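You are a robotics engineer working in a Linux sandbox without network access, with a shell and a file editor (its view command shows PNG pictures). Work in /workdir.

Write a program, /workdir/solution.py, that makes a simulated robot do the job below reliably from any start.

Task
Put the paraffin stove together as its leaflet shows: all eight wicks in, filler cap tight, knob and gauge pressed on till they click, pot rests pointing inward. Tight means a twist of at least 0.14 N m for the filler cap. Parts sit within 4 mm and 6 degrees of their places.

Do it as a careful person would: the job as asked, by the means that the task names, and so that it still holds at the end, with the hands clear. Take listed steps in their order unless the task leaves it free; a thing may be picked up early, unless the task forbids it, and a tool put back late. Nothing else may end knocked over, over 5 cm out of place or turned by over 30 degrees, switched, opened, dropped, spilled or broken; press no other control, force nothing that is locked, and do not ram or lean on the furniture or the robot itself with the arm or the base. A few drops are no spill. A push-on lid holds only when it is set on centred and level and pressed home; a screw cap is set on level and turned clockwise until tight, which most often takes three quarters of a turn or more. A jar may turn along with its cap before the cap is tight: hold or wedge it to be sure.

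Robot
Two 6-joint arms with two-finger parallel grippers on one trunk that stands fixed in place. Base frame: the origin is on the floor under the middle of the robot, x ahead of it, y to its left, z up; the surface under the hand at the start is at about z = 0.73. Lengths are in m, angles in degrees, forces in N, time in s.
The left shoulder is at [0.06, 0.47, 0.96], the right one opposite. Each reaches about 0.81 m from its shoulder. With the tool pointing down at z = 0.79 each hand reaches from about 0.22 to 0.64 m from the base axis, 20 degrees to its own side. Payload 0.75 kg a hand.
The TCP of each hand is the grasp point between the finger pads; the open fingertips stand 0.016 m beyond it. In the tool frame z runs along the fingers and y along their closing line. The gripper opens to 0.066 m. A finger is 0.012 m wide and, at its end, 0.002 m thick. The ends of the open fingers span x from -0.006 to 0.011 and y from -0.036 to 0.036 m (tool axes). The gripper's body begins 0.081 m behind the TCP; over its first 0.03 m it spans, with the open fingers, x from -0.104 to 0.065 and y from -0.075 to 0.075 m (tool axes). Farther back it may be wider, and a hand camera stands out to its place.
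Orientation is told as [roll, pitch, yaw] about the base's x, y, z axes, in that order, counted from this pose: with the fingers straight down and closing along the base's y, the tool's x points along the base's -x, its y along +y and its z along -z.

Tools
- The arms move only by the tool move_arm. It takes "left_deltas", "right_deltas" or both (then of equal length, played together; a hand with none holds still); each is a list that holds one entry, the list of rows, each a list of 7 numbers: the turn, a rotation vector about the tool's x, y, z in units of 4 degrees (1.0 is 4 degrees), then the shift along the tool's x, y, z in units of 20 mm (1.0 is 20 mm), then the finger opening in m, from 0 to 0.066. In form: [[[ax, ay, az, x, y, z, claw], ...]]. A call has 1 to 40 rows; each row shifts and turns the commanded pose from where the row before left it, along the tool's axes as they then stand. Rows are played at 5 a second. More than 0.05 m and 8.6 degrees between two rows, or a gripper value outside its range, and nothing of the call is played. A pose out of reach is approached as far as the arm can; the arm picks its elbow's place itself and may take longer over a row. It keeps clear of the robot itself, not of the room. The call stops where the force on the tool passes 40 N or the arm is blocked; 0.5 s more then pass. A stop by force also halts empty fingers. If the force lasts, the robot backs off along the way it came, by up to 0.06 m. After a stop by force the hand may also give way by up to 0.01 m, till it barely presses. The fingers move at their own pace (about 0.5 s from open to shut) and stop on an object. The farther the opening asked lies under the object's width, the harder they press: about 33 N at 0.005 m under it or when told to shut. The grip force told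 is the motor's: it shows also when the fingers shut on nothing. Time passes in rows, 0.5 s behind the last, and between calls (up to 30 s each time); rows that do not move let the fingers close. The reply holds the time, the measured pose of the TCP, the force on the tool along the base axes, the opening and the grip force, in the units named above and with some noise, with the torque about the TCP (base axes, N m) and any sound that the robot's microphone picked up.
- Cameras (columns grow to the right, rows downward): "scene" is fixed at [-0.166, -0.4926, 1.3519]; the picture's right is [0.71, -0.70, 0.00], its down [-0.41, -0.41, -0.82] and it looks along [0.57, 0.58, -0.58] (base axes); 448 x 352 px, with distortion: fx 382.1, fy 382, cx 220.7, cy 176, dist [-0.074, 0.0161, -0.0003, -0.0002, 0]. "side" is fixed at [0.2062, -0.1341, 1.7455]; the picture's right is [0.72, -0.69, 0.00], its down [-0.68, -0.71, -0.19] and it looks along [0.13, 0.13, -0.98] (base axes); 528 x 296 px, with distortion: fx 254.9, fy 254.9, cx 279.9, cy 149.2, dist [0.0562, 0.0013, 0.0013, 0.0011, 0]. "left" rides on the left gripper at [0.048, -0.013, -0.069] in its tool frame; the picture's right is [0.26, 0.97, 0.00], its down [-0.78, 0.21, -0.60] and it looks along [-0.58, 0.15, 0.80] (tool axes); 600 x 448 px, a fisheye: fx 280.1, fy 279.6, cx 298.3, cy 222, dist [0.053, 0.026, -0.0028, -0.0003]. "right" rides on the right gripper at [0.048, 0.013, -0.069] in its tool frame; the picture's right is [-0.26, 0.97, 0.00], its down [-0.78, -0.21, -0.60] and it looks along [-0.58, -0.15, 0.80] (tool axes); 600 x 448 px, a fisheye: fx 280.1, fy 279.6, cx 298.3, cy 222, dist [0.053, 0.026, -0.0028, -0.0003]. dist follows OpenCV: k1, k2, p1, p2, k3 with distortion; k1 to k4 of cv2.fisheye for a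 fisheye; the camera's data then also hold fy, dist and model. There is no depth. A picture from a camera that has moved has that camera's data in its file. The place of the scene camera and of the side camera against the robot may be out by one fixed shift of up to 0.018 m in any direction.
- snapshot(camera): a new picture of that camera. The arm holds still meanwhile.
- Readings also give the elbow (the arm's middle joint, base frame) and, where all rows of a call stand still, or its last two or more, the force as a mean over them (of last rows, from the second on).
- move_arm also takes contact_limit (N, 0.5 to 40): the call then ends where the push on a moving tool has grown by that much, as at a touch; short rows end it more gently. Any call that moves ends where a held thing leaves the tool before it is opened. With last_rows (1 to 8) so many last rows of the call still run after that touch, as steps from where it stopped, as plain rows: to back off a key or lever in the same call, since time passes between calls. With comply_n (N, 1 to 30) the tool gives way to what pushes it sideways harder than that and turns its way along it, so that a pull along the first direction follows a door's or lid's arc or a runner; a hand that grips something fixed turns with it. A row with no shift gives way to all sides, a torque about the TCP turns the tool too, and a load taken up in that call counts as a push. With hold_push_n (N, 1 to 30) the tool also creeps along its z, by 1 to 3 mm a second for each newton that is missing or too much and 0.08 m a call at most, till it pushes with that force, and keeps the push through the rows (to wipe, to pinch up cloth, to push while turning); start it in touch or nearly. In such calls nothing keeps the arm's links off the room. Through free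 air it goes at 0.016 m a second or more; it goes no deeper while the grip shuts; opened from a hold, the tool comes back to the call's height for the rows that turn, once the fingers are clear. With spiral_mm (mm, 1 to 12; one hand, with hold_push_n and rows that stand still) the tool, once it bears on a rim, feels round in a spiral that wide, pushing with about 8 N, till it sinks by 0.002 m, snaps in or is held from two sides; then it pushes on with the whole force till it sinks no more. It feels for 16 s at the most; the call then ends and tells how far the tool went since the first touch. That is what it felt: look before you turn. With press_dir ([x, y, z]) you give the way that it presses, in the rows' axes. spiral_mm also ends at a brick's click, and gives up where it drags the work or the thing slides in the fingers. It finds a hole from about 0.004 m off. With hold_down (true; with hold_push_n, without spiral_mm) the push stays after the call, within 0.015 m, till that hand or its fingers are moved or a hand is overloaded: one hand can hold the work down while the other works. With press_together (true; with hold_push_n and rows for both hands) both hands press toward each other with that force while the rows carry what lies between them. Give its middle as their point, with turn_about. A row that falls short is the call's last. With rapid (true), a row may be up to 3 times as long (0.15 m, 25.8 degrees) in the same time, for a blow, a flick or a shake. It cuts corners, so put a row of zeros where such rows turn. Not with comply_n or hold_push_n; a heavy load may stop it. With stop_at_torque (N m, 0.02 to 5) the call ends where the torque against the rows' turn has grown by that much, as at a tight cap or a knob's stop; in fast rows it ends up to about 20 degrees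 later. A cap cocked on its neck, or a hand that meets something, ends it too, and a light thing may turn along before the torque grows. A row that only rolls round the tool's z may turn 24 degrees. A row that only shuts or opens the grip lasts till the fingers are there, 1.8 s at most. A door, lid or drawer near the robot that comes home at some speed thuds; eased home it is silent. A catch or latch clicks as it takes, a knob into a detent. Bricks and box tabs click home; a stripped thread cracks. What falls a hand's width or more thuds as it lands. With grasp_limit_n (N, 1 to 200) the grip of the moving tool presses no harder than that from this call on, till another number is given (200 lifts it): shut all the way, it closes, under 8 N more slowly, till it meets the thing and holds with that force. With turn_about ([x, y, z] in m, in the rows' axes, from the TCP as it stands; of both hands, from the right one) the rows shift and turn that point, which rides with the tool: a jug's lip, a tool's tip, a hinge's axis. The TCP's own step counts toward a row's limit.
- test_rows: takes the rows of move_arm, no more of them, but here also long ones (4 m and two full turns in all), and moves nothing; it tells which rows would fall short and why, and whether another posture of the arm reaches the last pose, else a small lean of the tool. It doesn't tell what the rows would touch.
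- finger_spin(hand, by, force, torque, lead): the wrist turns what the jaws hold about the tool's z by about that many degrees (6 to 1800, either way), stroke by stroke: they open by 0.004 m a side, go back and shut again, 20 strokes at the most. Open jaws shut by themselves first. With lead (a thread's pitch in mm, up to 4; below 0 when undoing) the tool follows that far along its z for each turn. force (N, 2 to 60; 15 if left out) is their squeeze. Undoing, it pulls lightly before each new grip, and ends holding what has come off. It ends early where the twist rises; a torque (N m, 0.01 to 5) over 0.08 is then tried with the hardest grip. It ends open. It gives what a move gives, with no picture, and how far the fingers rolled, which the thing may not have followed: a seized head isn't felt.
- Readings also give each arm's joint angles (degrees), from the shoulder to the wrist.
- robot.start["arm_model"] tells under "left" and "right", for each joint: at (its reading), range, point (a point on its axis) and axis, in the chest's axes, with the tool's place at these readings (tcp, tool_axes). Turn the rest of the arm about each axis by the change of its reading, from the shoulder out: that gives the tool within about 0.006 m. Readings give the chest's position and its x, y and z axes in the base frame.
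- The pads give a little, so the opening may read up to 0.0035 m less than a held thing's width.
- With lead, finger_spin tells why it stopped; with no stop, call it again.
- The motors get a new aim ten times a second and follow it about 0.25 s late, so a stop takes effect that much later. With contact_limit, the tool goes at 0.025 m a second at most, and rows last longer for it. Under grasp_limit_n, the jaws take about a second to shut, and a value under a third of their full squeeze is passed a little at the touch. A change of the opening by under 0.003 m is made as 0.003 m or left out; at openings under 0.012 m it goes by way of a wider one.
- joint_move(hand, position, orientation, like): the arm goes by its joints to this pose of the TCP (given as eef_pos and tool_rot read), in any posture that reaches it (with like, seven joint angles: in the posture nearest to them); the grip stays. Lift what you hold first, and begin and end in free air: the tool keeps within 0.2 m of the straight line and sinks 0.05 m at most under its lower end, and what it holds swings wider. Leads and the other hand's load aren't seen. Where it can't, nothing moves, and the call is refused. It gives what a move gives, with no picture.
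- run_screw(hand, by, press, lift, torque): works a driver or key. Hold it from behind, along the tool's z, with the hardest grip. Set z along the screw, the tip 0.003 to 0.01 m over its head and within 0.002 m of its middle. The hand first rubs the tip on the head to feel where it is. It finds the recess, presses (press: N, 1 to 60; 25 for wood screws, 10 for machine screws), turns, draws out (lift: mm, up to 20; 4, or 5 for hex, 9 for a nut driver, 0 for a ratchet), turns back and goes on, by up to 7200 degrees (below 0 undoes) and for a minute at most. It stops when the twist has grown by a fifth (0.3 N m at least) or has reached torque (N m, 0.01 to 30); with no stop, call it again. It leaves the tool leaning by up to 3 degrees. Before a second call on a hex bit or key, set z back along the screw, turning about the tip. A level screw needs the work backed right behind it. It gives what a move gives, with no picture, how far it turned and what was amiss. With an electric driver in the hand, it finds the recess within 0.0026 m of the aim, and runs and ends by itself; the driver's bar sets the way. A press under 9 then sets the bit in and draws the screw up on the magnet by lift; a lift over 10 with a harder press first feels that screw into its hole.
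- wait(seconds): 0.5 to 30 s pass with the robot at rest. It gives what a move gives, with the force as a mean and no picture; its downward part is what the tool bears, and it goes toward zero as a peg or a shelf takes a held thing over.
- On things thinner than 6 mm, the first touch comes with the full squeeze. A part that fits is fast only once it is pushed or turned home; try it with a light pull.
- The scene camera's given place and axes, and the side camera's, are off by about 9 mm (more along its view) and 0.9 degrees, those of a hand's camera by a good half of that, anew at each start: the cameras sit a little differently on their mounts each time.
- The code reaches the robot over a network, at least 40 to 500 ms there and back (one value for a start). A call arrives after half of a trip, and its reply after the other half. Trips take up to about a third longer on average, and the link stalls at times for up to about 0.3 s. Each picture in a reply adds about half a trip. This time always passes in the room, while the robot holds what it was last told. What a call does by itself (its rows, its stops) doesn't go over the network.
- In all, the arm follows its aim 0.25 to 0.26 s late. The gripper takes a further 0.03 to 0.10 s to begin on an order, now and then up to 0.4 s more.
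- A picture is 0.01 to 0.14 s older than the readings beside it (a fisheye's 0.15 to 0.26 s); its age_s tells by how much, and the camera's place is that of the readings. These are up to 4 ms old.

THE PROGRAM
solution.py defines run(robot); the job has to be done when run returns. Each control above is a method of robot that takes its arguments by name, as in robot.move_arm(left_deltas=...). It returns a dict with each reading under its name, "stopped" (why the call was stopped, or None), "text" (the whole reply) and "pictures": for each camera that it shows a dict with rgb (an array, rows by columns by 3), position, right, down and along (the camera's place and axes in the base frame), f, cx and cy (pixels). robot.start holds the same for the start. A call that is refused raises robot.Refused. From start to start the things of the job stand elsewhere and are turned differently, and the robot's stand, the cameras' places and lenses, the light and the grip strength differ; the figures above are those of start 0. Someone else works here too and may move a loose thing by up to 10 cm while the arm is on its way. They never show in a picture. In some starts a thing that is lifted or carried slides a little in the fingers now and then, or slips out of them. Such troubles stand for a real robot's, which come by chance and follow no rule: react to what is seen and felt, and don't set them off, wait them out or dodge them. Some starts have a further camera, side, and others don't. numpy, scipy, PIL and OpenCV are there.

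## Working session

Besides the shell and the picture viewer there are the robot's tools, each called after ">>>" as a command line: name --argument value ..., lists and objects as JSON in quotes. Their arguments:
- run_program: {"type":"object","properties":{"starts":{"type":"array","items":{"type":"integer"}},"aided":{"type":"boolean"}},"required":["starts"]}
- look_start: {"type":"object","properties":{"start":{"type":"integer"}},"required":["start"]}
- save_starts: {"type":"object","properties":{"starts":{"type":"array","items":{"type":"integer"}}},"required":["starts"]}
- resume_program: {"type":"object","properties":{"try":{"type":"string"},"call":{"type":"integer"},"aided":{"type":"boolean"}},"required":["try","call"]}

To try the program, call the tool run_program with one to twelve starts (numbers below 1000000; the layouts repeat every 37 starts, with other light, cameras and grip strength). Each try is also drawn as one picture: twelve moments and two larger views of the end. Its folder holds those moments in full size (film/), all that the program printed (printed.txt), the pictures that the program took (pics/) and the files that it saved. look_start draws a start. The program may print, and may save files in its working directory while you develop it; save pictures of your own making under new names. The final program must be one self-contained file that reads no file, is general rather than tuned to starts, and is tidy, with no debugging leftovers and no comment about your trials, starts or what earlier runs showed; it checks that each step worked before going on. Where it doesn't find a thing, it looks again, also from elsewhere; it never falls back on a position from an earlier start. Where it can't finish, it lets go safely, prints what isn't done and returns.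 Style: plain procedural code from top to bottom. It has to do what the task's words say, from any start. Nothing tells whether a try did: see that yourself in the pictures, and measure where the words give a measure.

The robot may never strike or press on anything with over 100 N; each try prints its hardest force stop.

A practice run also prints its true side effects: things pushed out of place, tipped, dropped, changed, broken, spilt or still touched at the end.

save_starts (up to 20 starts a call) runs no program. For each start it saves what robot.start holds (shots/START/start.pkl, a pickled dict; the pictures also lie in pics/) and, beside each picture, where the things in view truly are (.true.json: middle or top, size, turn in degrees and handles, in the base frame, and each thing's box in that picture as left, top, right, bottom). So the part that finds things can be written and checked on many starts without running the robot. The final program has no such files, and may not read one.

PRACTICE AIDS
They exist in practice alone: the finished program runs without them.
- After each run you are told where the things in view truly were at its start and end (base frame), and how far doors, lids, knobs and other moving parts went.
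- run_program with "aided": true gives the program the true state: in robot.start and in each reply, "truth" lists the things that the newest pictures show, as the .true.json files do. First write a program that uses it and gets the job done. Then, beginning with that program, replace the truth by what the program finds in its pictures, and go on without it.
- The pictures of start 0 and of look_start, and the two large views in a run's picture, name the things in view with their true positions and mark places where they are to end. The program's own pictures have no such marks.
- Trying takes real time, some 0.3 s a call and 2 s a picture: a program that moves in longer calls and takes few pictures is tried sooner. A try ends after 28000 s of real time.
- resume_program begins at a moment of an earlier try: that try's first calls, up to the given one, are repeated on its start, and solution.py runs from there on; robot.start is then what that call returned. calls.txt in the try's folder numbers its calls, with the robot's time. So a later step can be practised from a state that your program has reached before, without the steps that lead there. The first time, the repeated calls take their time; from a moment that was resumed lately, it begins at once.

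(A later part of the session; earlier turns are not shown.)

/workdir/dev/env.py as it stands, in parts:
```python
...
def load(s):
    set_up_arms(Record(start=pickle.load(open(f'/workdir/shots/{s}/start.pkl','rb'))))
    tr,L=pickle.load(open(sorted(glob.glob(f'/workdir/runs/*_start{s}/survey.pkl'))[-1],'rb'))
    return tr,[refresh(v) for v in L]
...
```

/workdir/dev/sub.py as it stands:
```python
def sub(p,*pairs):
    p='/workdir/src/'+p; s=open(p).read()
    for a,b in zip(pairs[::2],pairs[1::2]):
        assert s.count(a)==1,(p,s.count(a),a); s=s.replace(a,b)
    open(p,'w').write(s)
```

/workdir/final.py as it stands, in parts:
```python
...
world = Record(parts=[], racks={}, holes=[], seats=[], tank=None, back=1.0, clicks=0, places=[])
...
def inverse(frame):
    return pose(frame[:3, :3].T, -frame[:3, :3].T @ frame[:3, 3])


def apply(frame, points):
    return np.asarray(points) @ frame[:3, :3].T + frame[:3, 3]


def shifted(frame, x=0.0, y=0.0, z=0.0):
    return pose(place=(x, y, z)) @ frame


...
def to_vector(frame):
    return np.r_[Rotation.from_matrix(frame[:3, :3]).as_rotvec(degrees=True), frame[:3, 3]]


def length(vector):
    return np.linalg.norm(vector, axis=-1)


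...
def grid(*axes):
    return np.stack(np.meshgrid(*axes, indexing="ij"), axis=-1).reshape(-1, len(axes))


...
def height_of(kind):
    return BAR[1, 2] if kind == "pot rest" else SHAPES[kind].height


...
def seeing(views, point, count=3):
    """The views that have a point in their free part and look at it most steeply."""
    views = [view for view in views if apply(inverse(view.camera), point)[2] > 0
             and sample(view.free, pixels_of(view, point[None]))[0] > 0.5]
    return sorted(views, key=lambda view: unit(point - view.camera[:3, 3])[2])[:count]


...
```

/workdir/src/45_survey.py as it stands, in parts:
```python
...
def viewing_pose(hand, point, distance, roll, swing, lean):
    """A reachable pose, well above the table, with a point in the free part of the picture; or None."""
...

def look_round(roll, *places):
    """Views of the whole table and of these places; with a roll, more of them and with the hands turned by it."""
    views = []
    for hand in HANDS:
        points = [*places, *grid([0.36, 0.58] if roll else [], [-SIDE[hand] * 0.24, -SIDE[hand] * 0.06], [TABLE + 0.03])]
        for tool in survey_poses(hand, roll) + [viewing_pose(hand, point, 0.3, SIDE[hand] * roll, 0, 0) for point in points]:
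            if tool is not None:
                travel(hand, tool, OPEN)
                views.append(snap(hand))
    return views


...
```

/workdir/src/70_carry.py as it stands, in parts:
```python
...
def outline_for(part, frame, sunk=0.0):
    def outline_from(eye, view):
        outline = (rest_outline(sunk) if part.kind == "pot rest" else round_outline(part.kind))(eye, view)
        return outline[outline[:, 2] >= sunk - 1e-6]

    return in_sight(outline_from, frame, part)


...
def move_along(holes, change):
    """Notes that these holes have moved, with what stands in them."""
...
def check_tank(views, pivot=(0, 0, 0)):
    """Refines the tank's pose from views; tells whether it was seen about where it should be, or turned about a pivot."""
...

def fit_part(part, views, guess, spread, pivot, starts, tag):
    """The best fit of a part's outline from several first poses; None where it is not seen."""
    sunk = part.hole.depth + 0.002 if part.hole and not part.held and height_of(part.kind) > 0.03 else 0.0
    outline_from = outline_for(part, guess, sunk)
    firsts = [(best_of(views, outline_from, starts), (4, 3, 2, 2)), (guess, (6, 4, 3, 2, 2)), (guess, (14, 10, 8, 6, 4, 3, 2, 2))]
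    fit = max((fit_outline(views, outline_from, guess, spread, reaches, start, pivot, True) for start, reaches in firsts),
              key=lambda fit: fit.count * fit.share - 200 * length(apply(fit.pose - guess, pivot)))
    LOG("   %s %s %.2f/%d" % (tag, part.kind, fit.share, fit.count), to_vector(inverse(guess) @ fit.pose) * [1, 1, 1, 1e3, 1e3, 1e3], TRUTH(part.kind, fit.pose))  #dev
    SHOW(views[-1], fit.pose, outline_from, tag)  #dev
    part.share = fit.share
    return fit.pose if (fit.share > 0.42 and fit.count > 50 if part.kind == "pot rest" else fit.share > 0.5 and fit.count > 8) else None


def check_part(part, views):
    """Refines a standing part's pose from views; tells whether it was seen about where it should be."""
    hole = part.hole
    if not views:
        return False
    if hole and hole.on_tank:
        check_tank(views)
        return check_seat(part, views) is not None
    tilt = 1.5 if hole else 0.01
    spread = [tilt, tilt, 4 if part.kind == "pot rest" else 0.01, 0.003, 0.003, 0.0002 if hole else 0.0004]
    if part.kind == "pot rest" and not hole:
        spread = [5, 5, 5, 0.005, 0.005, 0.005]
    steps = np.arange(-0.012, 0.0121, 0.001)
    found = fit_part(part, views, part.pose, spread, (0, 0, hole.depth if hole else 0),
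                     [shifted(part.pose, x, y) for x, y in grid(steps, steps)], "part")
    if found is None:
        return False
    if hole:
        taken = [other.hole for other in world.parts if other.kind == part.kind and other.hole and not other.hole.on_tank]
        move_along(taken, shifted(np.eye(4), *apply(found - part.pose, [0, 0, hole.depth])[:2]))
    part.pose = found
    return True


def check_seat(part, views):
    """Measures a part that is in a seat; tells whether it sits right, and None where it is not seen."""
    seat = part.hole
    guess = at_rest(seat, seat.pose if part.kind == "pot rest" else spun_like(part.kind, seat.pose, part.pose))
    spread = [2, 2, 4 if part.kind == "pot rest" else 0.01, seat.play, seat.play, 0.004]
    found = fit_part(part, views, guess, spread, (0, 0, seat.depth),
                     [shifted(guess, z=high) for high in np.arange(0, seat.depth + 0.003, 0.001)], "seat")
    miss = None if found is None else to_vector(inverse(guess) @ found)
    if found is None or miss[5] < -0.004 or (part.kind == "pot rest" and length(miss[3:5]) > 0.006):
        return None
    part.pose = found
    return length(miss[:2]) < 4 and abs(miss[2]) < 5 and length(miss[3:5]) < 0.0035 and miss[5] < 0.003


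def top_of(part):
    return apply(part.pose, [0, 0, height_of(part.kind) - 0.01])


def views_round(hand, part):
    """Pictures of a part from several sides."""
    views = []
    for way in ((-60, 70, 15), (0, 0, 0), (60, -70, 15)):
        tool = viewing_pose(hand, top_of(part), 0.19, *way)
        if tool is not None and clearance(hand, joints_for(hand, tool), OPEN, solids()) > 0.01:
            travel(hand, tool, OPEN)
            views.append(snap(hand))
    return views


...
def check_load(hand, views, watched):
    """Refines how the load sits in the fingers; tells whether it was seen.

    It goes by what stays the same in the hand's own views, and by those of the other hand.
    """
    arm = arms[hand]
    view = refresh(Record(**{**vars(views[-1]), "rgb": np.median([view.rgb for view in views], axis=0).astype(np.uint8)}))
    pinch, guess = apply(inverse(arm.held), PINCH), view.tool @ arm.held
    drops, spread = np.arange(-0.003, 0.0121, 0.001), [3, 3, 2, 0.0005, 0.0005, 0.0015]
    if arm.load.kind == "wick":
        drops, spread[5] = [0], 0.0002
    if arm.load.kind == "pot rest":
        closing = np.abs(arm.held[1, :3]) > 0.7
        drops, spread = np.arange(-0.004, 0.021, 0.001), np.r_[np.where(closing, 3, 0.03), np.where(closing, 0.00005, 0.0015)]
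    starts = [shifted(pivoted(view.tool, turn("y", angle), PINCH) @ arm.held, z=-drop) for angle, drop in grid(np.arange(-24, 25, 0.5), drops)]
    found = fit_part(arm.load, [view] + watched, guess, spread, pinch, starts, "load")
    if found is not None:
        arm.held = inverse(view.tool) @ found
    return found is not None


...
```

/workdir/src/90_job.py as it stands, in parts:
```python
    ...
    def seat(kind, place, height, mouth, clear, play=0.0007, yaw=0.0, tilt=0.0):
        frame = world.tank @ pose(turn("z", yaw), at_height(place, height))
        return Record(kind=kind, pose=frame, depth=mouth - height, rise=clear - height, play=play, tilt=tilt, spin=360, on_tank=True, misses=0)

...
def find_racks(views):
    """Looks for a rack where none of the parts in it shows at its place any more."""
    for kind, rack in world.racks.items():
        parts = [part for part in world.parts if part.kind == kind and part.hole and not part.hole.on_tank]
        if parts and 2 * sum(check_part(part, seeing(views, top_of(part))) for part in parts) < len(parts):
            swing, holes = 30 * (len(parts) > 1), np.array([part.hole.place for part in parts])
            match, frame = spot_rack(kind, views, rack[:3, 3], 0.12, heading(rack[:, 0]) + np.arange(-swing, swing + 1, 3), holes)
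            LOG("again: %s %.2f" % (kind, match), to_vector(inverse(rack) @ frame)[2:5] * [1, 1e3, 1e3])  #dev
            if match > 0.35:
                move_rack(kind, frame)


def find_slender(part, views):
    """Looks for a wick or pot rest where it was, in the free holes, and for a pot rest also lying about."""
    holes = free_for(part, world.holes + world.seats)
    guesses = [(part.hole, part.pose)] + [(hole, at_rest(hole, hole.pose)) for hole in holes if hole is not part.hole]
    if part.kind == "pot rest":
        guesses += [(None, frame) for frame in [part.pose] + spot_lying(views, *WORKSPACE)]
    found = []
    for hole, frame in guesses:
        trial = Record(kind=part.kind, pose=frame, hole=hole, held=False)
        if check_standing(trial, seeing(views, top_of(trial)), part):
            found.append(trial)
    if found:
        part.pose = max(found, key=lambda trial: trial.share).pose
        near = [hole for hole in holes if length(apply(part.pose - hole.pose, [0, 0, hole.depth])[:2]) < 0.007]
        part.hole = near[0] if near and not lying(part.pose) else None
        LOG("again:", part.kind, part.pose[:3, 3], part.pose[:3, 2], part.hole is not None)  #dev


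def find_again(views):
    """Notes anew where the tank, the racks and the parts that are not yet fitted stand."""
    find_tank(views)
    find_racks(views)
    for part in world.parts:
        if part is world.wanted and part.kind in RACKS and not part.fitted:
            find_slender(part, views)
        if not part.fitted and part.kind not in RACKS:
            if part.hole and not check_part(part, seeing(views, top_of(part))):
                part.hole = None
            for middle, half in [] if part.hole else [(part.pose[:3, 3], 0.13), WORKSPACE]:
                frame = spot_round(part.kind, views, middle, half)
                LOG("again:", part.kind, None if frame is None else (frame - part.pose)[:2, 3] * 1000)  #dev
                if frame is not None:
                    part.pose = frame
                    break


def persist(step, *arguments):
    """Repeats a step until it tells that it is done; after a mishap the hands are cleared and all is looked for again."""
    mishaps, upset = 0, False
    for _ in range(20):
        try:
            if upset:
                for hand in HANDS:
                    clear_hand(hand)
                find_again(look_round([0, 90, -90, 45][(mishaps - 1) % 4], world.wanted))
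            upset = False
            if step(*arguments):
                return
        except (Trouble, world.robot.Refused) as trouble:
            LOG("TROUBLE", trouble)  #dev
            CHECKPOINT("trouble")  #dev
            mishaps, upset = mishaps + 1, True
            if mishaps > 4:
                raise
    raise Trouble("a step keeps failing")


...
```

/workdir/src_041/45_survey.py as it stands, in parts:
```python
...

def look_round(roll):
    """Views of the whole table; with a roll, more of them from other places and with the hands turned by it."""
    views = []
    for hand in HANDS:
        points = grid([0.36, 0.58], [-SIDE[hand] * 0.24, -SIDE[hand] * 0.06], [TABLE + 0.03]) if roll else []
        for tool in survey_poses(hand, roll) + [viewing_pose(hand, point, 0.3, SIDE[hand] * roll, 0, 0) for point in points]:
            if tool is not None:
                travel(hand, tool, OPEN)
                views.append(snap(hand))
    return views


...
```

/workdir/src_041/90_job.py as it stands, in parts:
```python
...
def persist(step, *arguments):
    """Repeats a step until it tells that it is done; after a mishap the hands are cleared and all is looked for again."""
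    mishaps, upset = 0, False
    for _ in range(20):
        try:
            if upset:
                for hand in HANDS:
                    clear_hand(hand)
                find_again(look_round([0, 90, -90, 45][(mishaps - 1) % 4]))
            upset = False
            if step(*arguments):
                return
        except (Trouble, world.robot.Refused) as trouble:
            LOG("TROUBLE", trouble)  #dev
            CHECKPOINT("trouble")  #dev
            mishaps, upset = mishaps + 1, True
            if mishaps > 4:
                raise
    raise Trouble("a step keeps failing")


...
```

```bash
cd /workdir; cat src/30_calib.py; cat dev/harness.py dev/main_all.py dev/main_rests.py dev/env.py dev/sub.py dev/build.py
```

```text
# ---------------------------------------------------------------- the tank
# Its frame has the origin on the table under its middle.

TUBES = [0.034 * turn("z", 22.5 + 45 * k)[:, 0] + [0, 0, 0.1] for k in range(8)]
SOCKETS = [0.084 * turn("z", 90 * k)[:, 0] + [0, 0, 0.095] for k in range(4)]
NECK = np.array([0.068, -0.068, 0.070])
KNOB_SPINDLE = np.array([-0.068, -0.068, 0.068])
GAUGE_SPINDLE = np.array([0.068, 0.068, 0.068])
DECK, PLATE, RIM = 0.056, 0.0923, 0.099


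def at_height(point, height):
    return np.array([point[0], point[1], height])


def behind(points, eye, radius, bottom, top, bore=0.0):
    """Which points an upright cylinder or tube round the origin hides from the eye."""
    rays = eye - points
    first, last = (np.clip((level - points[:, 2]) / np.maximum(rays[:, 2], 1e-6), 0, 1) for level in (bottom, top))
    nearest = np.clip(-(points * rays)[:, :2].sum(axis=1) / (length(rays[:, :2]) ** 2 + 1e-12), first, last)
    radii = [length((points + share[:, None] * rays)[:, :2]) for share in (nearest, first, last)]
    return (last > first) & (radii[0] < radius) & (np.maximum(*radii[1:]) >= bore)


def tank_outline(eye, view):
    """The edges of the tank that show from a place in its frame."""
    facing = heading(eye)
    hidden = np.degrees(np.arccos(min(1, 0.066 / length(eye[:2])))) + 6
    edges = [arc([0, 0, 0.0981], 0.0643, "any", 60, facing + hidden, facing + 360 - hidden),
             arc([0, 0, 0.0993], 0.0193, "light", 12, facing + 110, facing + 250), arc(at_height(NECK, 0.0696), 0.0093, "dark", 20),
             arc(at_height(KNOB_SPINDLE, 0.0556), 0.017, "red", 24), arc(at_height(GAUGE_SPINDLE, 0.0556), 0.017, "light", 24)]
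    edges += [arc(at_height(tube, 0.0982), 0.0043, "dark", 12) for tube in TUBES]
    for socket in SOCKETS:
        for k in range(4):
            out, along = turn("z", 90 * k).T[:2]
            edges.append(line(socket + 0.0057 * out - 0.004 * along, socket + 0.0057 * out + 0.004 * along, out, "dark", 4))
    outline = np.concatenate(edges)
    return outline[~behind(outline[:, :3], eye, 0.063, 0.088, RIM) | (outline[:, 2] > 0.09)]


def spot_tubes(view, middle, half):
    """How well the ring of brass tubes shows in a view within half of a place, and its rough pose."""
    xs, ys = axes_round(middle, half + 0.045)
    brass, seen = from_above(view, likeness(view.colour, "brass"), xs, ys, TABLE + 0.097)
    brass, found = brass * (seen > 0), []
    for yaw in range(0, 45, 5):
        ring = np.array(TUBES) @ turn("z", yaw).T
        match = filtered(brass, stamp(ring, 0.007)) - filtered(brass, stamp(ring @ turn("z", 22.5), 0.004))
        score, place = peaks(match, xs, ys)[0]
        found.append((score, pose(turn("z", yaw), place)))
    return max(found, key=lambda each: each[0])


def redness(view, tank):
    disc = arc(at_height(KNOB_SPINDLE, DECK), 0.012, "red", 24)[:, :3]
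    return sample(likeness(view.colour, "red"), pixels_of(view, apply(tank, disc))).mean()


def sight_tank(views, middle, half):
    """Notes in each view that shows the bare tank how it stands against the camera; returns these views."""
    spotted = [(view, frame) for view in views for score, frame in [spot_tubes(view, middle, half)] if score > 0.25]
    if not spotted:
        return []

    def turned(frame, yaw):
        return frame @ pose(turn("z", 45 * round((yaw - heading(frame[:, 0])) / 45)))

    yaw = max(range(0, 360, 15), key=lambda yaw: sum(redness(view, turned(frame, yaw)) for view, frame in spotted))
    return [view for view, frame in spotted if measure_tank(view, turned(frame, yaw), [5, 5, 5, 0.01, 0.01, 0.015])]


def measure_tank(view, guess, spread):
    fit = fit_outline([view], tank_outline, guess, spread)
    view.sight = Record(pose=inverse(view.camera) @ fit.pose, told=fit.told)
    view.fit = fit  #dev
    return fit.share > 0.6 and fit.count > 100


# ---------------------------------------------------------------- calibration

def finger_outline(eye, view):
    edges = []
    for side in (-1, 1):
        for start, end, outward, count, least in FINGER_LINES:
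            if 1000 * (view.width / 2 - side * eye[1]) > least:
                edges.append(line(*on_finger([start, end], view.width, side), np.multiply(outward, [1, side, 1]), "dark", count))
    return np.concatenate(edges)


def fit_fingers(hand, views):
    """Finds how the camera sits on the hand from the outline of the fingers; tells whether that worked."""
    arm = arms[hand]
    for view in views:
        view.camera, view.free = arm.mount, np.ones_like(view.free)
    steps = np.arange(-0.018, 0.0181, 0.002)
    start = best_of(views, finger_outline, [pose(place=shift) for shift in grid(steps, steps, steps)])
    fit = fit_outline(views, finger_outline, np.eye(4), [0.8] * 3 + [0.007] * 3, (10, 8, 6, 4, 3, 2, 1.5), start)
    if fit.share > 0.6:
        arm.mount = inverse(fit.pose) @ arm.mount
        arm.fingers = Record(pose=inverse(arm.mount), told=fit.told)
    return fit.share > 0.6


def whitened(sight, predicted, floor):
    """The miss between a measured pose and a predicted one, in units of what the measurement can tell."""
    doubt = 4 * np.linalg.inv(sight.told) + np.diag(np.square(floor))
    return np.linalg.solve(np.linalg.cholesky(doubt), to_vector(inverse(sight.pose) @ predicted))


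def adjust_arms(views):
    """Finds each arm's joint offsets, its place and its camera's mount from sights of the tank. Returns their misses."""
    mounts = {hand: inverse(arm.fingers.pose) for hand, arm in arms.items()}
    spread = [1, 0.5, 0.5, 2.5, 3, 4, 0.006, 0.006, 0.006]

    def misses(values):
        world.tank = pose(turn("z", values[0]), [*values[1:3], TABLE])
        rest = []
        for (hand, arm), part in zip(arms.items(), values[3:].reshape(2, 15)):
            arm.offset, arm.shift, arm.mount = part[:6], part[6:9], from_vector(part[9:]) @ mounts[hand]
            rest += [part[:9] / spread, whitened(arm.fingers, inverse(arm.mount), [0.15] * 3 + [0.0002] * 3)]
        sights = [whitened(view.sight, inverse(true_tool(view.hand, view.joints) @ arms[view.hand].mount) @ world.tank,
                           [0.08] * 3 + [0.00015] * 3) for view in views]
        return np.concatenate(sights + rest)

    first = views[-1].camera @ views[-1].sight.pose
    values = np.r_[heading(first[:, 0]), first[:2, 3], np.zeros(30)]
    scale = np.r_[1, 0.005, 0.005, np.tile(np.r_[spread, [0.3] * 3, [0.001] * 3], 2)]
    for loss in ("soft_l1", "cauchy"):
        values = least_squares(misses, values, x_scale=scale, loss=loss, f_scale=2, max_nfev=25).x
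    return length(misses(values)[:6 * len(views)].reshape(-1, 6))


def plate_grey(views):
    """The colour of the tank's grey plate to a camera."""
    ring = apply(world.tank, arc([0, 0, PLATE], 0.049, "any", 60)[:, :3])
    return np.median([colour for view in views for pixels in [pixels_of(view, ring)]
                      for colour in sample(view.rgb, pixels)[sample(view.free, pixels) > 0.5]], axis=0)
import glob,pickle,sys,time,os,re,traceback,json
sys.path.insert(0,'/workdir/dev')
_calls=[0]; _log=open('log.txt','w'); _truth=[None]; _clock=[0.0]
def _fmt(x):
    if isinstance(x,np.ndarray): return np.array2string(x,precision=3 if np.abs(x).max(initial=0)<1 else 1,suppress_small=True,max_line_width=300).replace('\n','')
    return str(x)
def LOG(*a): print('%4d'%_calls[0],*[_fmt(x) for x in a],file=_log,flush=True)
def SOUND(r):
    m=re.findall(r'(?i)(?:sound|heard|microphone)[^\n]*',r['text']); return ' '.join(m)+(' STOP '+str(r['stopped']) if r['stopped'] else '')
def SHOW(view,frame,outline_from,tag):
    scale=2; crop=360
    im=cv2.resize(np.ascontiguousarray(view.rgb[...,::-1]),None,fx=scale,fy=scale,interpolation=cv2.INTER_CUBIC)
    U=pixels_of(view,apply(frame,outline_from(apply(inverse(frame),view.camera[:3,3]),view)[:,:3])); F=sample(view.free,U)>0.5
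    if not len(U): return
    for u,f in zip(U,F): cv2.circle(im,tuple(((u+0.5)*scale-0.5).round().astype(int).tolist()),1,(0,0,255) if f else (255,120,0),-1)
    crop=int(np.clip(np.ptp(U,axis=0).max()*scale*1.25,300,im.shape[0]))
    c=((U.min(0)+U.max(0))/2*scale).astype(int); x0=int(np.clip(c[0]-crop//2,0,im.shape[1]-crop)); y0=int(np.clip(c[1]-crop//2,0,im.shape[0]-crop))
    os.makedirs('show',exist_ok=True); cv2.imwrite('show/%04d_%s.jpg'%(getattr(view,'call',_calls[0]),tag),im[y0:y0+crop,x0:x0+crop])
def CHECKPOINT(name):
    os.makedirs('ck',exist_ok=True)
    pickle.dump((_calls[0],dict(arms),{k:v for k,v in vars(world).items() if k!='robot'}),open('ck/%04d_%s.pkl'%(_calls[0],name.replace(' ','_')),'wb'))
def TRUTH(kind,frame):
    """true centre minus believed, mm"""
    names={'wick':'stove wick','tank':'stove tank'}; c=apply(frame,{'tank':[0,0,.05],'pot rest':[.0225,0,.074],'flame spreader':[0,0,.013]}.get(kind) or [0,0,SHAPES[kind].height/2])
    T=[t for t in (_truth[0] or []) if t['name']==names.get(kind,kind) or (kind in('cap','gauge','knob') and kind in t['name'])]
    if not T: return ''
    t=min(T,key=lambda t:length(t['centre']-c)); return 'truth-est %s tilt %s'%(_fmt((t['centre']-c)*1000),t['tilt'])
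for _f in sorted(glob.glob('/workdir/src/*.py')): exec(compile(open(_f).read(),_f,'exec'))
_as_view=as_view
def as_view(hand,picture):
    v=_as_view(hand,picture); v.call=_calls[0]; os.makedirs('views',exist_ok=True)
    keep={k:x for k,x in vars(v).items() if k not in('colour','shades','free','rgb')}; keep['truth']=_truth[0]
    keep['png']=cv2.imencode('.png',np.ascontiguousarray(v.rgb))[1]
    pickle.dump((keep,dict(arms),{k:x for k,x in vars(world).items() if k not in('robot','views')}),open('views/%04d.pkl'%_calls[0],'wb')); return v
class Proxy:
    def __init__(s,r): s.r=r; s.start=r.start; s.Refused=r.Refused; s.f=open('texts.txt','w')
    def __getattr__(s,n):
        f=getattr(s.r,n)
        def call(**k):
            r=f(**k); _calls[0]+=1; _clock[0]=r.get('clock',_clock[0])
            if n=='snapshot': _truth[0]=r.get('truth')
            else:
                print('#',_calls[0],n,{a:b for a,b in k.items() if 'deltas' not in a},r.get('text'),file=s.f,flush=True)
                if SOUND(r): LOG('   !!',SOUND(r))
            return r
        return call
_run=globals().get('run')
def run(robot):
    t0=time.process_time(); robot=Proxy(robot)
    try: exec(open('/workdir/dev/main.py').read(),globals()); main(robot)
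    except Exception as e: LOG(traceback.format_exc()); print('EXC',repr(e))
    print('calls',_calls[0],'clock',_clock[0],'cpu %.0f'%(time.process_time()-t0))
def resume(robot,path):
    n,a,w=pickle.load(open(glob.glob('/workdir/runs/'+path+'*')[0],'rb')); _calls[0]=n; arms.update(a); vars(world).update(w); world.robot=robot
def resume_view(robot,run,n):
    v,a,w=pickle.load(open('/workdir/runs/%s/views/%04d.pkl'%(run,n),'rb')); _calls[0]=n; arms.update(a); vars(world).update(w); world.robot=robot
def true_of(name,cam='scene'):
    r=world.robot.snapshot(camera=cam); return [t for t in r['truth'] if t['name']==name]
START=int(os.getcwd().split('start')[-1].split('_')[0]) if 'start' in os.getcwd() else -1
_take=take_readings; _states=open('states.pkl','wb')
def _state(): return dict(arms),{k:v for k,v in vars(world).items() if k not in('robot','views')}
def take_readings(reply):
    _take(reply); pickle.dump((_calls[0],*_state()),_states); _states.flush()
def resume_call(robot,run,n):
    f=open('/workdir/runs/%s/states.pkl'%run,'rb')
    while True:
        k,a,w=pickle.load(f)
        if k==n: break
    _calls[0]=n; arms.update(a); vars(world).update(w); world.robot=robot
def in_tank(hand): return apply(inverse(world.tank),(tool_now(hand)@arms[hand].held)[:3,3])*1000
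def main(robot): _run(robot)
def assemble():
    survey()
    lay_out_seats()
    CHECKPOINT("surveyed")
    persist(bring_tank)
    for kind in ("heat shield","pot rest"):
        parts = [part for part in world.parts if part.kind == kind]
        for part in sorted(parts, key=lambda part: length(part.pose[:3, 3] - SHOULDER["right"])):
            CHECKPOINT(kind)
            persist(mount, part)
def main(robot): _run(robot)
import glob,pickle,sys,time
sys.path.insert(0,'/workdir/dev')
def LOG(*a): pass
def SHOW(*a,**k): pass
def SOUND(r): return ""
for _f in sorted(glob.glob('/workdir/src/*.py')): exec(compile(open(_f).read(),_f,'exec'))
from mont import mont
np.set_printoptions(precision=2,suppress=True,linewidth=200)
def load(s):
    set_up_arms(Record(start=pickle.load(open(f'/workdir/shots/{s}/start.pkl','rb'))))
    tr,L=pickle.load(open(sorted(glob.glob(f'/workdir/runs/*_start{s}/survey.pkl'))[-1],'rb'))
    return tr,[refresh(v) for v in L]
def draw(view,frame,outline_from,scale=2,crop=None,col=(0,0,255),im=None):
    if im is None: im=cv2.resize(np.ascontiguousarray(view.rgb[...,::-1]),None,fx=scale,fy=scale,interpolation=cv2.INTER_CUBIC)
    U=pixels_of(view,apply(frame,outline_from(apply(inverse(frame),view.camera[:3,3]),view)[:,:3])); F=sample(view.free,U)>0.5
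    for u,f in zip(U,F): cv2.circle(im,tuple(((u+0.5)*scale-0.5).round().astype(int).tolist()),1,col if f else (120,120,120),-1)
    if crop:
        c=((U.min(0)+U.max(0))/2*scale).astype(int); x0=np.clip(c[0]-crop//2,0,im.shape[1]-crop); y0=np.clip(c[1]-crop//2,0,im.shape[0]-crop); im=im[y0:y0+crop,x0:x0+crop].copy()
    return im
def state(run,n=None):
    f=open('/workdir/runs/%s/states.pkl'%run,'rb')
    while True:
        try: k,a,w=pickle.load(f)
        except EOFError: break
        if k==n: break
    arms.update(a); vars(world).update(w); return k
def view_at(run,n):
    v,a,w=pickle.load(open('/workdir/runs/%s/views/%04d.pkl'%(run,n),'rb')); arms.update(a); vars(world).update(w)
    v=Record(**v); v.rgb=cv2.imdecode(v.png,1); return refresh(v)
def TRUTH(*a): return ''
def CHECKPOINT(*a): pass
def survey_views(run):
    """calibrated survey views of a run, and the truth seen in them"""
    if 'survey' in run:
        a,w=pickle.load(open('/tmp/world%s.pkl'%run[6:],'rb')); arms.update(a); world.tank=w['tank']; world.old=w
        return [refresh(v) for v in pickle.load(open('/workdir/runs/012_start%s/survey.pkl'%run[6:],'rb'))[1] if v.tag!='fing']
    fs=sorted(glob.glob('/workdir/runs/%s/views/*.pkl'%run)); V=[]
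    for f in fs:
        v,a,w=pickle.load(open(f,'rb'))
        if w['parts']: break
        v=Record(**v); v.rgb=cv2.imdecode(v.png,1)
        if v.tool[2,2]<-0.7 or v.tool[2,3]<1.05: V.append(v)
    n,a,w=pickle.load(open(glob.glob('/workdir/runs/%s/ck/*surveyed*'%run)[0],'rb')); arms.update(a); world.tank=w['tank']; world.old=w
    return [refresh(v) for v in V]
def sub(p,*pairs):
    p='/workdir/src/'+p; s=open(p).read()
    for a,b in zip(pairs[::2],pairs[1::2]):
        assert s.count(a)==1,(p,s.count(a),a); s=s.replace(a,b)
    open(p,'w').write(s)
import glob,re
s=''.join(open(f).read() for f in sorted(glob.glob('/workdir/src/*.py')))
s=''.join(l for l in s.splitlines(True) if not l.rstrip().endswith('#dev'))
open('/workdir/final.py','w').write(s); compile(s,'final','exec'); print(len(s.splitlines()),'lines', [w for w in ('LOG','SHOW(','TRUTH','CHECKPOINT') if w in s])
```

```bash
cd /workdir; cat > /tmp/e1.py <<'EOF'
import sys; sys.path.insert(0,'/workdir/dev')
from sub import sub
sub('70_carry.py',
'''def fit_part(part, views, guess, spread, pivot, starts, tag):
    """The best fit of a part's outline from several first poses; None where it is not seen."""
    sunk = part.hole.depth + 0.002 if part.hole and not part.held and height_of(part.kind) > 0.03 else 0.0
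    outline_from = outline_for(part, guess, sunk)
''','''def fit_part(part, hole, views, guess, spread, pivot, starts):
    """The best fit of a part's outline, in a hole or in none, from several first poses; None where it is not seen."""
    outline_from = outline_for(part, guess, hole.depth + 0.002 if hole and height_of(part.kind) > 0.03 else 0.0)
    tag = "load" if part.held else "seat" if hole and hole.on_tank else "part"  #dev
''',
'''    part.share = fit.share
    return fit.pose if (fit.share > 0.42 and fit.count > 50 if part.kind == "pot rest" else fit.share > 0.5 and fit.count > 8) else None
''','''    least_share, least_count = (0.42, 50) if part.kind == "pot rest" else (0.5, 8)
    return fit if fit.share > least_share and fit.count > least_count else None


def fit_standing(part, hole, views, guess):
    """The fit of a part that stands or lies at about this pose; None where it is not seen."""
    tilt = 1.5 if hole else 0.01
    spread = [tilt, tilt, 4 if part.kind == "pot rest" else 0.01, 0.003, 0.003, 0.0002 if hole else 0.0004]
    if part.kind == "pot rest" and not hole:
        spread = [5, 5, 5, 0.005, 0.005, 0.005]
    steps = np.arange(-0.012, 0.0121, 0.001)
    starts = [shifted(guess, x, y) for x, y in grid(steps, steps)]
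    return fit_part(part, hole, views, guess, spread, (0, 0, hole.depth if hole else 0), starts) if views else None
''',
'''    hole = part.hole
    if not views:
        return False
    if hole and hole.on_tank:
        check_tank(views)
        return check_seat(part, views) is not None
    tilt = 1.5 if hole else 0.01
    spread = [tilt, tilt, 4 if part.kind == "pot rest" else 0.01, 0.003, 0.003, 0.0002 if hole else 0.0004]
    if part.kind == "pot rest" and not hole:
        spread = [5, 5, 5, 0.005, 0.005, 0.005]
    steps = np.arange(-0.012, 0.0121, 0.001)
    found = fit_part(part, views, part.pose, spread, (0, 0, hole.depth if hole else 0),
                     [shifted(part.pose, x, y) for x, y in grid(steps, steps)], "part")
    if found is None:
        return False
    if hole:
        taken = [other.hole for other in world.parts if other.kind == part.kind and other.hole and not other.hole.on_tank]
        move_along(taken, shifted(np.eye(4), *apply(found - part.pose, [0, 0, hole.depth])[:2]))
    part.pose = found
    return True
''','''    hole = part.hole
    if views and hole and hole.on_tank:
        check_tank(views)
        return check_seat(part, views) is not None
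    fit = fit_standing(part, hole, views, part.pose)
    if fit and hole:
        taken = [other.hole for other in world.parts if other.kind == part.kind and other.hole and not other.hole.on_tank]
        move_along(taken, shifted(np.eye(4), *apply(fit.pose - part.pose, [0, 0, hole.depth])[:2]))
    if fit:
        part.pose = fit.pose
    return fit is not None
''',
'''    found = fit_part(part, views, guess, spread, (0, 0, seat.depth),
                     [shifted(guess, z=high) for high in np.arange(0, seat.depth + 0.003, 0.001)], "seat")
    miss = None if found is None else to_vector(inverse(guess) @ found)
    if found is None or miss[5] < -0.004 or (part.kind == "pot rest" and length(miss[3:5]) > 0.006):
        return None
    part.pose = found
''','''    starts = [shifted(guess, z=high) for high in np.arange(0, seat.depth + 0.003, 0.001)]
    fit = fit_part(part, seat, views, guess, spread, (0, 0, seat.depth), starts)
    miss = fit and to_vector(inverse(guess) @ fit.pose)
    if not fit or miss[5] < -0.004 or (part.kind == "pot rest" and length(miss[3:5]) > 0.006):
        return None
    part.pose = fit.pose
''',
'''    found = fit_part(arm.load, [view] + watched, guess, spread, pinch, starts, "load")
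    if found is not None:
        arm.held = inverse(view.tool) @ found
    return found is not None
''','''    fit = fit_part(arm.load, None, [view] + watched, guess, spread, pinch, starts)
    if fit:
        arm.held = inverse(view.tool) @ fit.pose
    return fit is not None
''',
'''def top_of(part):
    return apply(part.pose, [0, 0, height_of(part.kind) - 0.01])
''','''def top_of(kind, frame):
    return apply(frame, [0, 0, height_of(kind) - 0.01])
''',
'viewing_pose(hand, top_of(part), 0.19, *way)','viewing_pose(hand, top_of(part.kind, part.pose), 0.19, *way)',
)
sub('90_job.py',
'''    found = []
    for hole, frame in guesses:
        trial = Record(kind=part.kind, pose=frame, hole=hole, held=False)
        if check_standing(trial, seeing(views, top_of(trial)), part):
            found.append(trial)
    if found:
        part.pose = max(found, key=lambda trial: trial.share).pose
''','''    fits = [fit_standing(part, hole, seeing(views, top_of(part.kind, frame)), frame) for hole, frame in guesses]
    if any(fits):
        part.pose = max(filter(None, fits), key=lambda fit: fit.share).pose
''',
'check_part(part, seeing(views, top_of(part))) for part in parts)','check_part(part, seeing(views, top_of(kind, part.pose))) for part in parts)',
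'not check_part(part, seeing(views, top_of(part))):','not check_part(part, seeing(views, top_of(part.kind, part.pose))):',
'look_round([0, 90, -90, 45][(mishaps - 1) % 4], world.wanted))','look_round([0, 90, -90, 45][(mishaps - 1) % 4]))',
)
sub('45_survey.py',
'''def look_round(roll, *places):
    """Views of the whole table and of these places; with a roll, more of them and with the hands turned by it."""
    views = []
''','''def look_round(roll):
    """Views of the whole table and of the wanted part's place; with a roll, more of them and with the hands turned by it."""
    views, places = [], [top_of(part.kind, part.pose) for part in [world.wanted] if part]
''')
EOF
python3 /tmp/e1.py; python3 dev/build.py; cat dev/t2.py; python3 -m pyflakes final.py 2>&1 | head
```

```text
2032 lines []
exec(open('/workdir/dev/env.py').read())
import os
rng=np.random.default_rng(int(os.environ.get('SEED',0)))
def hop(part,way):
    print(' %s:%s%.0f/%d%s'%(part.kind[:2],way.hand[0],way.cost,np.degrees(np.arccos(-way.hold.tool[2,2])),'' if way.station is way.goal else '>'),end='')
    s=way.station; part.pose=s.pose; part.hole=s if s.depth else None
    if not s.depth: part.pose=shifted(part.pose,*rng.normal(0,0.002,2))
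    return True
def pull_tank(shift):
    plan=plan_pull(shift)
    if plan.cost==np.inf: raise Trouble('no hold on tank')
    hand,hold=plan.hand,plan.hold; print(' P%s%d'%(hand[0],np.degrees(np.arccos(-hold.tool[2,2])).round()),end='')
    d=world.tank[:2,:3]@(hold.point*[1,1,0]); yaw=0.5*wrap(heading(shift)-heading(d),180)*min(length(shift)/0.085,1)+rng.normal(0,2)
    move_tank(shifted(world.tank,*shift+rng.normal(0,0.004,2))@pose(turn('z',yaw),hold.point*[1,1,0])@pose(place=-hold.point*[1,1,0]))
def screw_cap(part): plan_screwing(); return True
def survey(): pass
MISHAPS=0; world.robot=Record(Refused=Trouble)
for s in map(int,sys.argv[1:]):
    a,w=pickle.load(open(f'/workdir/dev/worlds/{s}.pkl','rb')); arms.update(a); vars(world).update(w)
    t0=time.time(); print(s,world.tank[:2,3],end='')
    try: assemble()
    except Trouble as e: print(' !!!',e,end='')
    print(' ->',world.tank[:2,3],'(%.0fs)'%(time.time()-t0),flush=True)
python3.13: No module named pyflakes
```

```bash
cd /workdir; python3 - <<'EOF'
import pickle,glob
from types import SimpleNamespace
for f in glob.glob('dev/worlds/*.pkl'):
    a,w=pickle.load(open(f,'rb'))
    for h in w['holes']: h.spin=90
    w['wanted']=None
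    pickle.dump((a,w),open(f,'wb'))
EOF
(python3 dev/t2.py 0 1 2 3 4 5 6 7 8 9 10 11 > /tmp/t2a.txt 2>&1 &) ; python3 dev/t2.py 12 13 14 15 16 17 18 19 20 21 22 23 > /tmp/t2b.txt 2>&1; sleep 20; cat /tmp/t2a.txt /tmp/t2b.txt | cut -c1-420
```

```text
0 [ 0.55 -0.05] ou:l4/0 ca:l5/0 kn:l4/0 Pr8 Pr0 Pl0 ca:l5/0 ga:r4/0 kn:l4/0 wi:r4/10 wi:r4/10 wi:r4/10 wi:r4/0 wi:r4/0 wi:r4/0 wi:r4/0 wi:r4/0 in:l4/10 ou:l5/10 he:l4/0 fl:l5/10 po:r6/29 po:r6/19 po:r6/10 po:r13/68 -> [ 0.35 -0.02] (12s)
1 [0.6  0.03] fl:l4/0 ca:r4/0 kn:l4/0 Pr32 Pr16 Pl0 ca:r4/0 ga:r5/10 kn:l4/0 wi:r5/19 wi:r5/19 wi:r5/19 wi:r5/10 wi:r4/10 wi:r4/10 wi:r4/10 wi:r4/0 in:l4/10 ou:l4/0 he:l6/19 fl:l5/10 po:r9/10> po:l4/0 po:r9/52 po:r7/40 po:r9/52 -> [0.38 0.02] (9s)
2 [0.56 0.06] ca:l5/10 ga:l4/0 Pl8 Pl0 Pl0 ca:l5/10 ga:l4/0 kn:r10/50 wi:r6/29 wi:r6/29 wi:r5/19 wi:r5/19 wi:r5/19 wi:r5/19 wi:r4/10 wi:r4/10 in:l4/0 ou:l4/0 he:l4/0 fl:l4/0 po:r9/52 po:r9/19> po:l4/0 po:r6/29 po:r10/52 -> [0.4  0.04] (9s)
3 [0.53 0.02] fl:l5/0 ca:l4/0 ga:l4/0 Pl8 Pl0 Pl0 Pl0 ca:l4/0 ga:l4/0 kn:l7/10 wi:r6/29 wi:l6/29 wi:r6/29 wi:r5/19 wi:r5/19 wi:l4/10 wi:r5/10 wi:r4/10 in:l4/0 ou:l4/0 he:l4/0 fl:l5/0 po:r9/10> po:l5/19 po:r8/50 po:r8/40 po:r13/68 -> [0.35 0.07] (10s)
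4 [ 0.49 -0.02] fl:l5/0 in:l4/0 ca:l5/10 Pr0 Pr0 ca:l4/0 ga:r5/10 kn:l4/0 wi:r5/19 wi:r5/10 wi:r5/10 wi:r4/10 wi:r4/10 wi:r4/0 wi:r4/0 wi:r4/0 in:l4/0 ou:l4/0 he:l4/0 fl:l6/10 po:r9/10> po:l4/0 po:r9/52 po:r5/10 po:r5/19 -> [0.36 0.01] (11s)
5 [0.56 0.06] ou:l4/0 in:l4/0 ca:l4/0 kn:l4/10 ga:l4/0 Pl8 Pl0 Pl0 ca:l4/0 ga:l4/0 kn:l4/10 wi:r6/29 wi:r6/29 wi:l5/29 wi:r5/19 wi:l5/19 wi:r5/19 wi:l5/19 wi:r5/10 in:l4/0 ou:l4/0 he:l4/0 fl:l4/0 po:r10/10> po:l6/10 po:r8/52 po:r8/50 po:r5/19 -> [0.33 0.09] (11s)
6 [0.51 0.13] fl:l4/0 kn:l4/0 Pl0 Pl0 ca:r4/0 ga:r9/10> ga:l4/10 kn:l4/0 wi:l6/29 wi:l7/40 wi:l5/19 wi:l6/29 wi:l5/19 wi:l5/19 wi:l4/10 wi:l5/19 in:l4/0 ou:l4/0 he:l4/0 fl:l4/0 po:l8/40 po:r8/50 po:r10/59 po:r8/52 -> [0.36 0.11] (10s)
7 [ 0.53 -0.  ] in:l4/0 kn:l5/0 ga:l5/10 Pl16 Pl0 Pl0 ca:l5/10 ga:l7/19 kn:l5/0 wi:r5/19 wi:r5/19 wi:r5/19 wi:r4/10 wi:r4/10 wi:r4/10 wi:r4/10 wi:r4/0 in:l4/0 ou:l4/0 he:l4/0 fl:l4/0 po:r9/19> po:l4/0 po:r9/52 po:r6/29 po:r9/52 -> [0.36 0.03] (10s)
8 [0.53 0.03] ca:l4/0 ga:l5/10 Pl8 Pl0 ca:l4/0 ga:l6/19 kn:l4/0 wi:r6/29 wi:r6/19 wi:r5/19 wi:r5/19 wi:r5/19 wi:r4/10 wi:r4/10 wi:r4/10 in:l4/0 ou:l4/0 he:l4/0 fl:l5/10 po:r10/10> po:l6/29 po:r10/59 po:r14/10> po:r8/40 po:r12/68 -> [0.4  0.03] (10s)
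9 [ 0.59 -0.1 ] he:l6/19 ou:l4/0 fl:l4/0 kn:r4/0 Pl40 Pl48 Pr24 Pr16 Pr0 ca:l8/29 ga:r4/10 kn:r6/19 wi:r5/19 wi:r5/19 wi:r5/19 wi:r5/10 wi:r4/10 wi:r4/10 wi:r4/10 wi:r4/0 in:l4/10 ou:l5/10 he:l4/0 fl:l5/10 po:r9/10> po:l4/10 po:r9/52 po:r5/19 po:r7/40 -> [0.4  0.01] (10s)
10 [0.58 0.05] ca:l4/0 kn:r5/10 ga:l4/10 Pl8 Pl0 Pl0 ca:l5/0 ga:l5/19 kn:r6/29 wi:r6/29 wi:r6/29 wi:r5/19 wi:r5/19 wi:r5/19 wi:r5/19 wi:r4/10 wi:r4/10 in:l4/0 ou:l4/0 he:l4/0 fl:l4/0 po:r9/52 po:r9/19> po:l4/0 po:r7/40 po:r10/52 -> [0.39 0.04] (9s)
11 [0.57 0.05] ou:l4/0 fl:l4/0 ca:l4/0 kn:l4/0 Pl16 Pl0 Pl0 ca:l4/0 ga:r5/19 kn:l4/0 wi:r7/40 wi:r6/29 wi:r6/29 wi:l5/29 wi:r6/29 wi:r5/19 wi:l5/19 wi:r5/19 in:l4/0 ou:l4/0 he:l4/0 fl:l4/0 po:r11/19> po:l6/19 po:r8/50 po:r8/52 po:r7/40 -> [0.39 0.08] (10s)
12 [0.51 0.12] fl:l4/0 ca:l4/0 ga:l4/0 Pl0 Pl0 Pl0 ca:l4/0 ga:l4/0 kn:l5/19 wi:r6/29 wi:r6/29 wi:l5/19 wi:r6/29 wi:l5/19 wi:r5/19 wi:l4/10 wi:r5/19 in:l4/0 ou:l4/0 he:l4/0 fl:l4/0 po:r10/19> po:l6/10 po:r8/52 po:r8/50 po:r8/52 -> [0.35 0.09] (10s)
13 [0.51 0.04] ca:l4/0 kn:l4/10 Pl0 Pl0 ca:l4/0 ga:l8/40 kn:l4/0 wi:r6/19 wi:r6/19 wi:r5/19 wi:r5/19 wi:r5/10 wi:r5/10 wi:r4/10 wi:r4/10 in:l4/0 ou:l4/0 he:l4/0 fl:l5/0 po:r9/19> po:l4/0 po:r8/52 po:r5/19 po:r8/52 -> [0.39 0.04] (9s)
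14 [0.53 0.11] fl:l4/0 ca:l5/10 kn:l4/0 Pl0 Pl0 Pl0 ca:l5/10 ga:l4/10 kn:l4/0 wi:l6/29 wi:l6/29 wi:l5/19 wi:l5/19 wi:l4/10 wi:l5/19 wi:l4/0 wi:l4/10 in:l4/0 ou:l4/0 he:l4/0 fl:l4/0 po:r10/19> po:l5/0 po:r10/19> po:l5/0 po:r9/59 po:r6/40 -> [0.36 0.13] (10s)
15 [0.61 0.09] fl:l4/0 ca:l4/0 ga:l5/19 Pl16 Pl0 Pl0 ca:l4/0 ga:l5/19 kn:l8/40 wi:r7/40 wi:r7/40 wi:r7/40 wi:r7/40 wi:r6/29 wi:r6/29 wi:r5/29 wi:r5/29 in:l4/0 ou:l4/0 he:l6/29 fl:l5/0 po:r12/40> po:l6/29 po:r12/50> po:l4/0 po:r14/52> po:r8/50 po:r8/52 -> [0.45 0.08] (9s)
16 [ 0.54 -0.01] in:l4/0 Pr16 fl:l5/0 Pl8 Pl0 Pl0 ca:l4/0 ga:l5/19 kn:r7/29 wi:r6/19 wi:r5/19 wi:r5/19 wi:r5/19 wi:r5/10 wi:r4/10 wi:r4/10 wi:r4/10 in:l4/0 ou:l4/0 he:l4/0 fl:l5/0 po:r9/50 po:r9/19> po:l4/0 po:r5/19 po:r7/29 -> [0.36 0.04] (11s)
17 [0.47 0.07] ga:l4/0 Pl0 Pl0 ca:l4/0 ga:l4/0 kn:r5/10 wi:r5/19 wi:r5/19 wi:r5/19 wi:r5/19 wi:r4/10 wi:r4/10 wi:r4/10 wi:r4/10 in:l4/0 ou:l4/0 he:l4/0 fl:l4/0 po:r9/10> po:l5/19 po:r11/29> po:l4/0 po:r14/52> po:r5/10 po:r10/52 -> [0.34 0.05] (10s)
18 [0.59 0.06] ou:l4/0 in:l4/0 kn:l5/10 ga:l4/0 Pl16 Pl0 Pl0 ca:l5/0 ga:l4/0 kn:l6/10 wi:r7/40 wi:r7/40 wi:l6/29 wi:r6/29 wi:l5/29 wi:r5/19 wi:l5/19 wi:r5/19 in:l4/0 ou:l4/0 he:l4/10 fl:l4/0 po:r13/29> po:l6/19 po:r16/52> po:l6/19 po:r10/52 po:r9/52 -> [0.4  0.09] (9s)
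19 [0.56 0.21] in:l4/0 ca:l4/0 kn:l4/0 ga:l5/10 Pl0 Pl0 Pl0 ca:l4/0 ga:l5/10 kn:l4/0 wi:l5/10 wi:l4/10 wi:l5/19 wi:l4/0 wi:l4/10 wi:l4/0 wi:l4/0 wi:l4/0 in:l4/0 ou:l4/0 he:l4/0 fl:l5/10 po:l7/29 po:l7/29 po:l7/40 po:l14/50> po:l6/29 -> [0.35 0.2 ] (10s)
20 [0.54 0.05] ca:r4/10 ga:l4/0 Pl8 Pl0 Pl0 ca:l6/29 ga:l4/0 kn:r4/10 wi:r6/19 wi:r5/19 wi:r5/19 wi:r5/19 wi:r5/19 wi:r4/10 wi:r4/10 wi:r4/10 in:l4/0 ou:l4/0 he:l4/0 fl:l4/0 po:r10/19> po:l4/0 po:r8/52 po:r6/29 po:r8/52 -> [0.36 0.05] (9s)
21 [0.51 0.08] fl:l4/0 ca:l4/10 Pl0 Pl0 ca:l4/0 ga:l5/19 kn:l8/40 wi:r6/29 wi:r6/29 wi:l6/29 wi:r6/19 wi:l5/19 wi:r5/19 wi:l5/19 wi:l5/19 in:l4/0 ou:l4/0 he:l4/0 fl:l4/0 po:r11/10> po:l6/10 po:r8/52 po:r7/40 po:r6/29 -> [0.36 0.08] (9s)
22 [0.56 0.16] fl:l5/10 kn:l5/0 ga:l4/0 Pl0 Pl0 Pl0 ca:l4/0 ga:l4/0 kn:l5/10 wi:r7/40 wi:r7/40 wi:r6/29 wi:r6/29 wi:r5/29 wi:r5/29 wi:l5/19 wi:r5/19 in:l4/0 ou:l4/0 he:l4/0 fl:l5/10 po:r10/29> po:l4/10 po:r10/29> po:l4/0 po:r6/40 po:r7/50 -> [0.36 0.11] (9s)
23 [0.56 0.  ] ou:l4/0 fl:l4/0 ca:l4/0 ga:l5/19 Pl16 Pl0 Pl0 ca:l4/0 ga:l4/0 kn:l8/40 wi:r6/29 wi:r6/29 wi:r5/19 wi:r5/19 wi:r5/19 wi:r5/10 wi:r4/10 wi:r4/10 in:l4/0 ou:l4/0 he:l4/0 fl:l4/0 po:r10/10> po:l6/10 po:r9/10> po:l5/19 po:r10/10> po:l6/19 po:r9/40 -> [0.36 0.06] (10s)
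```

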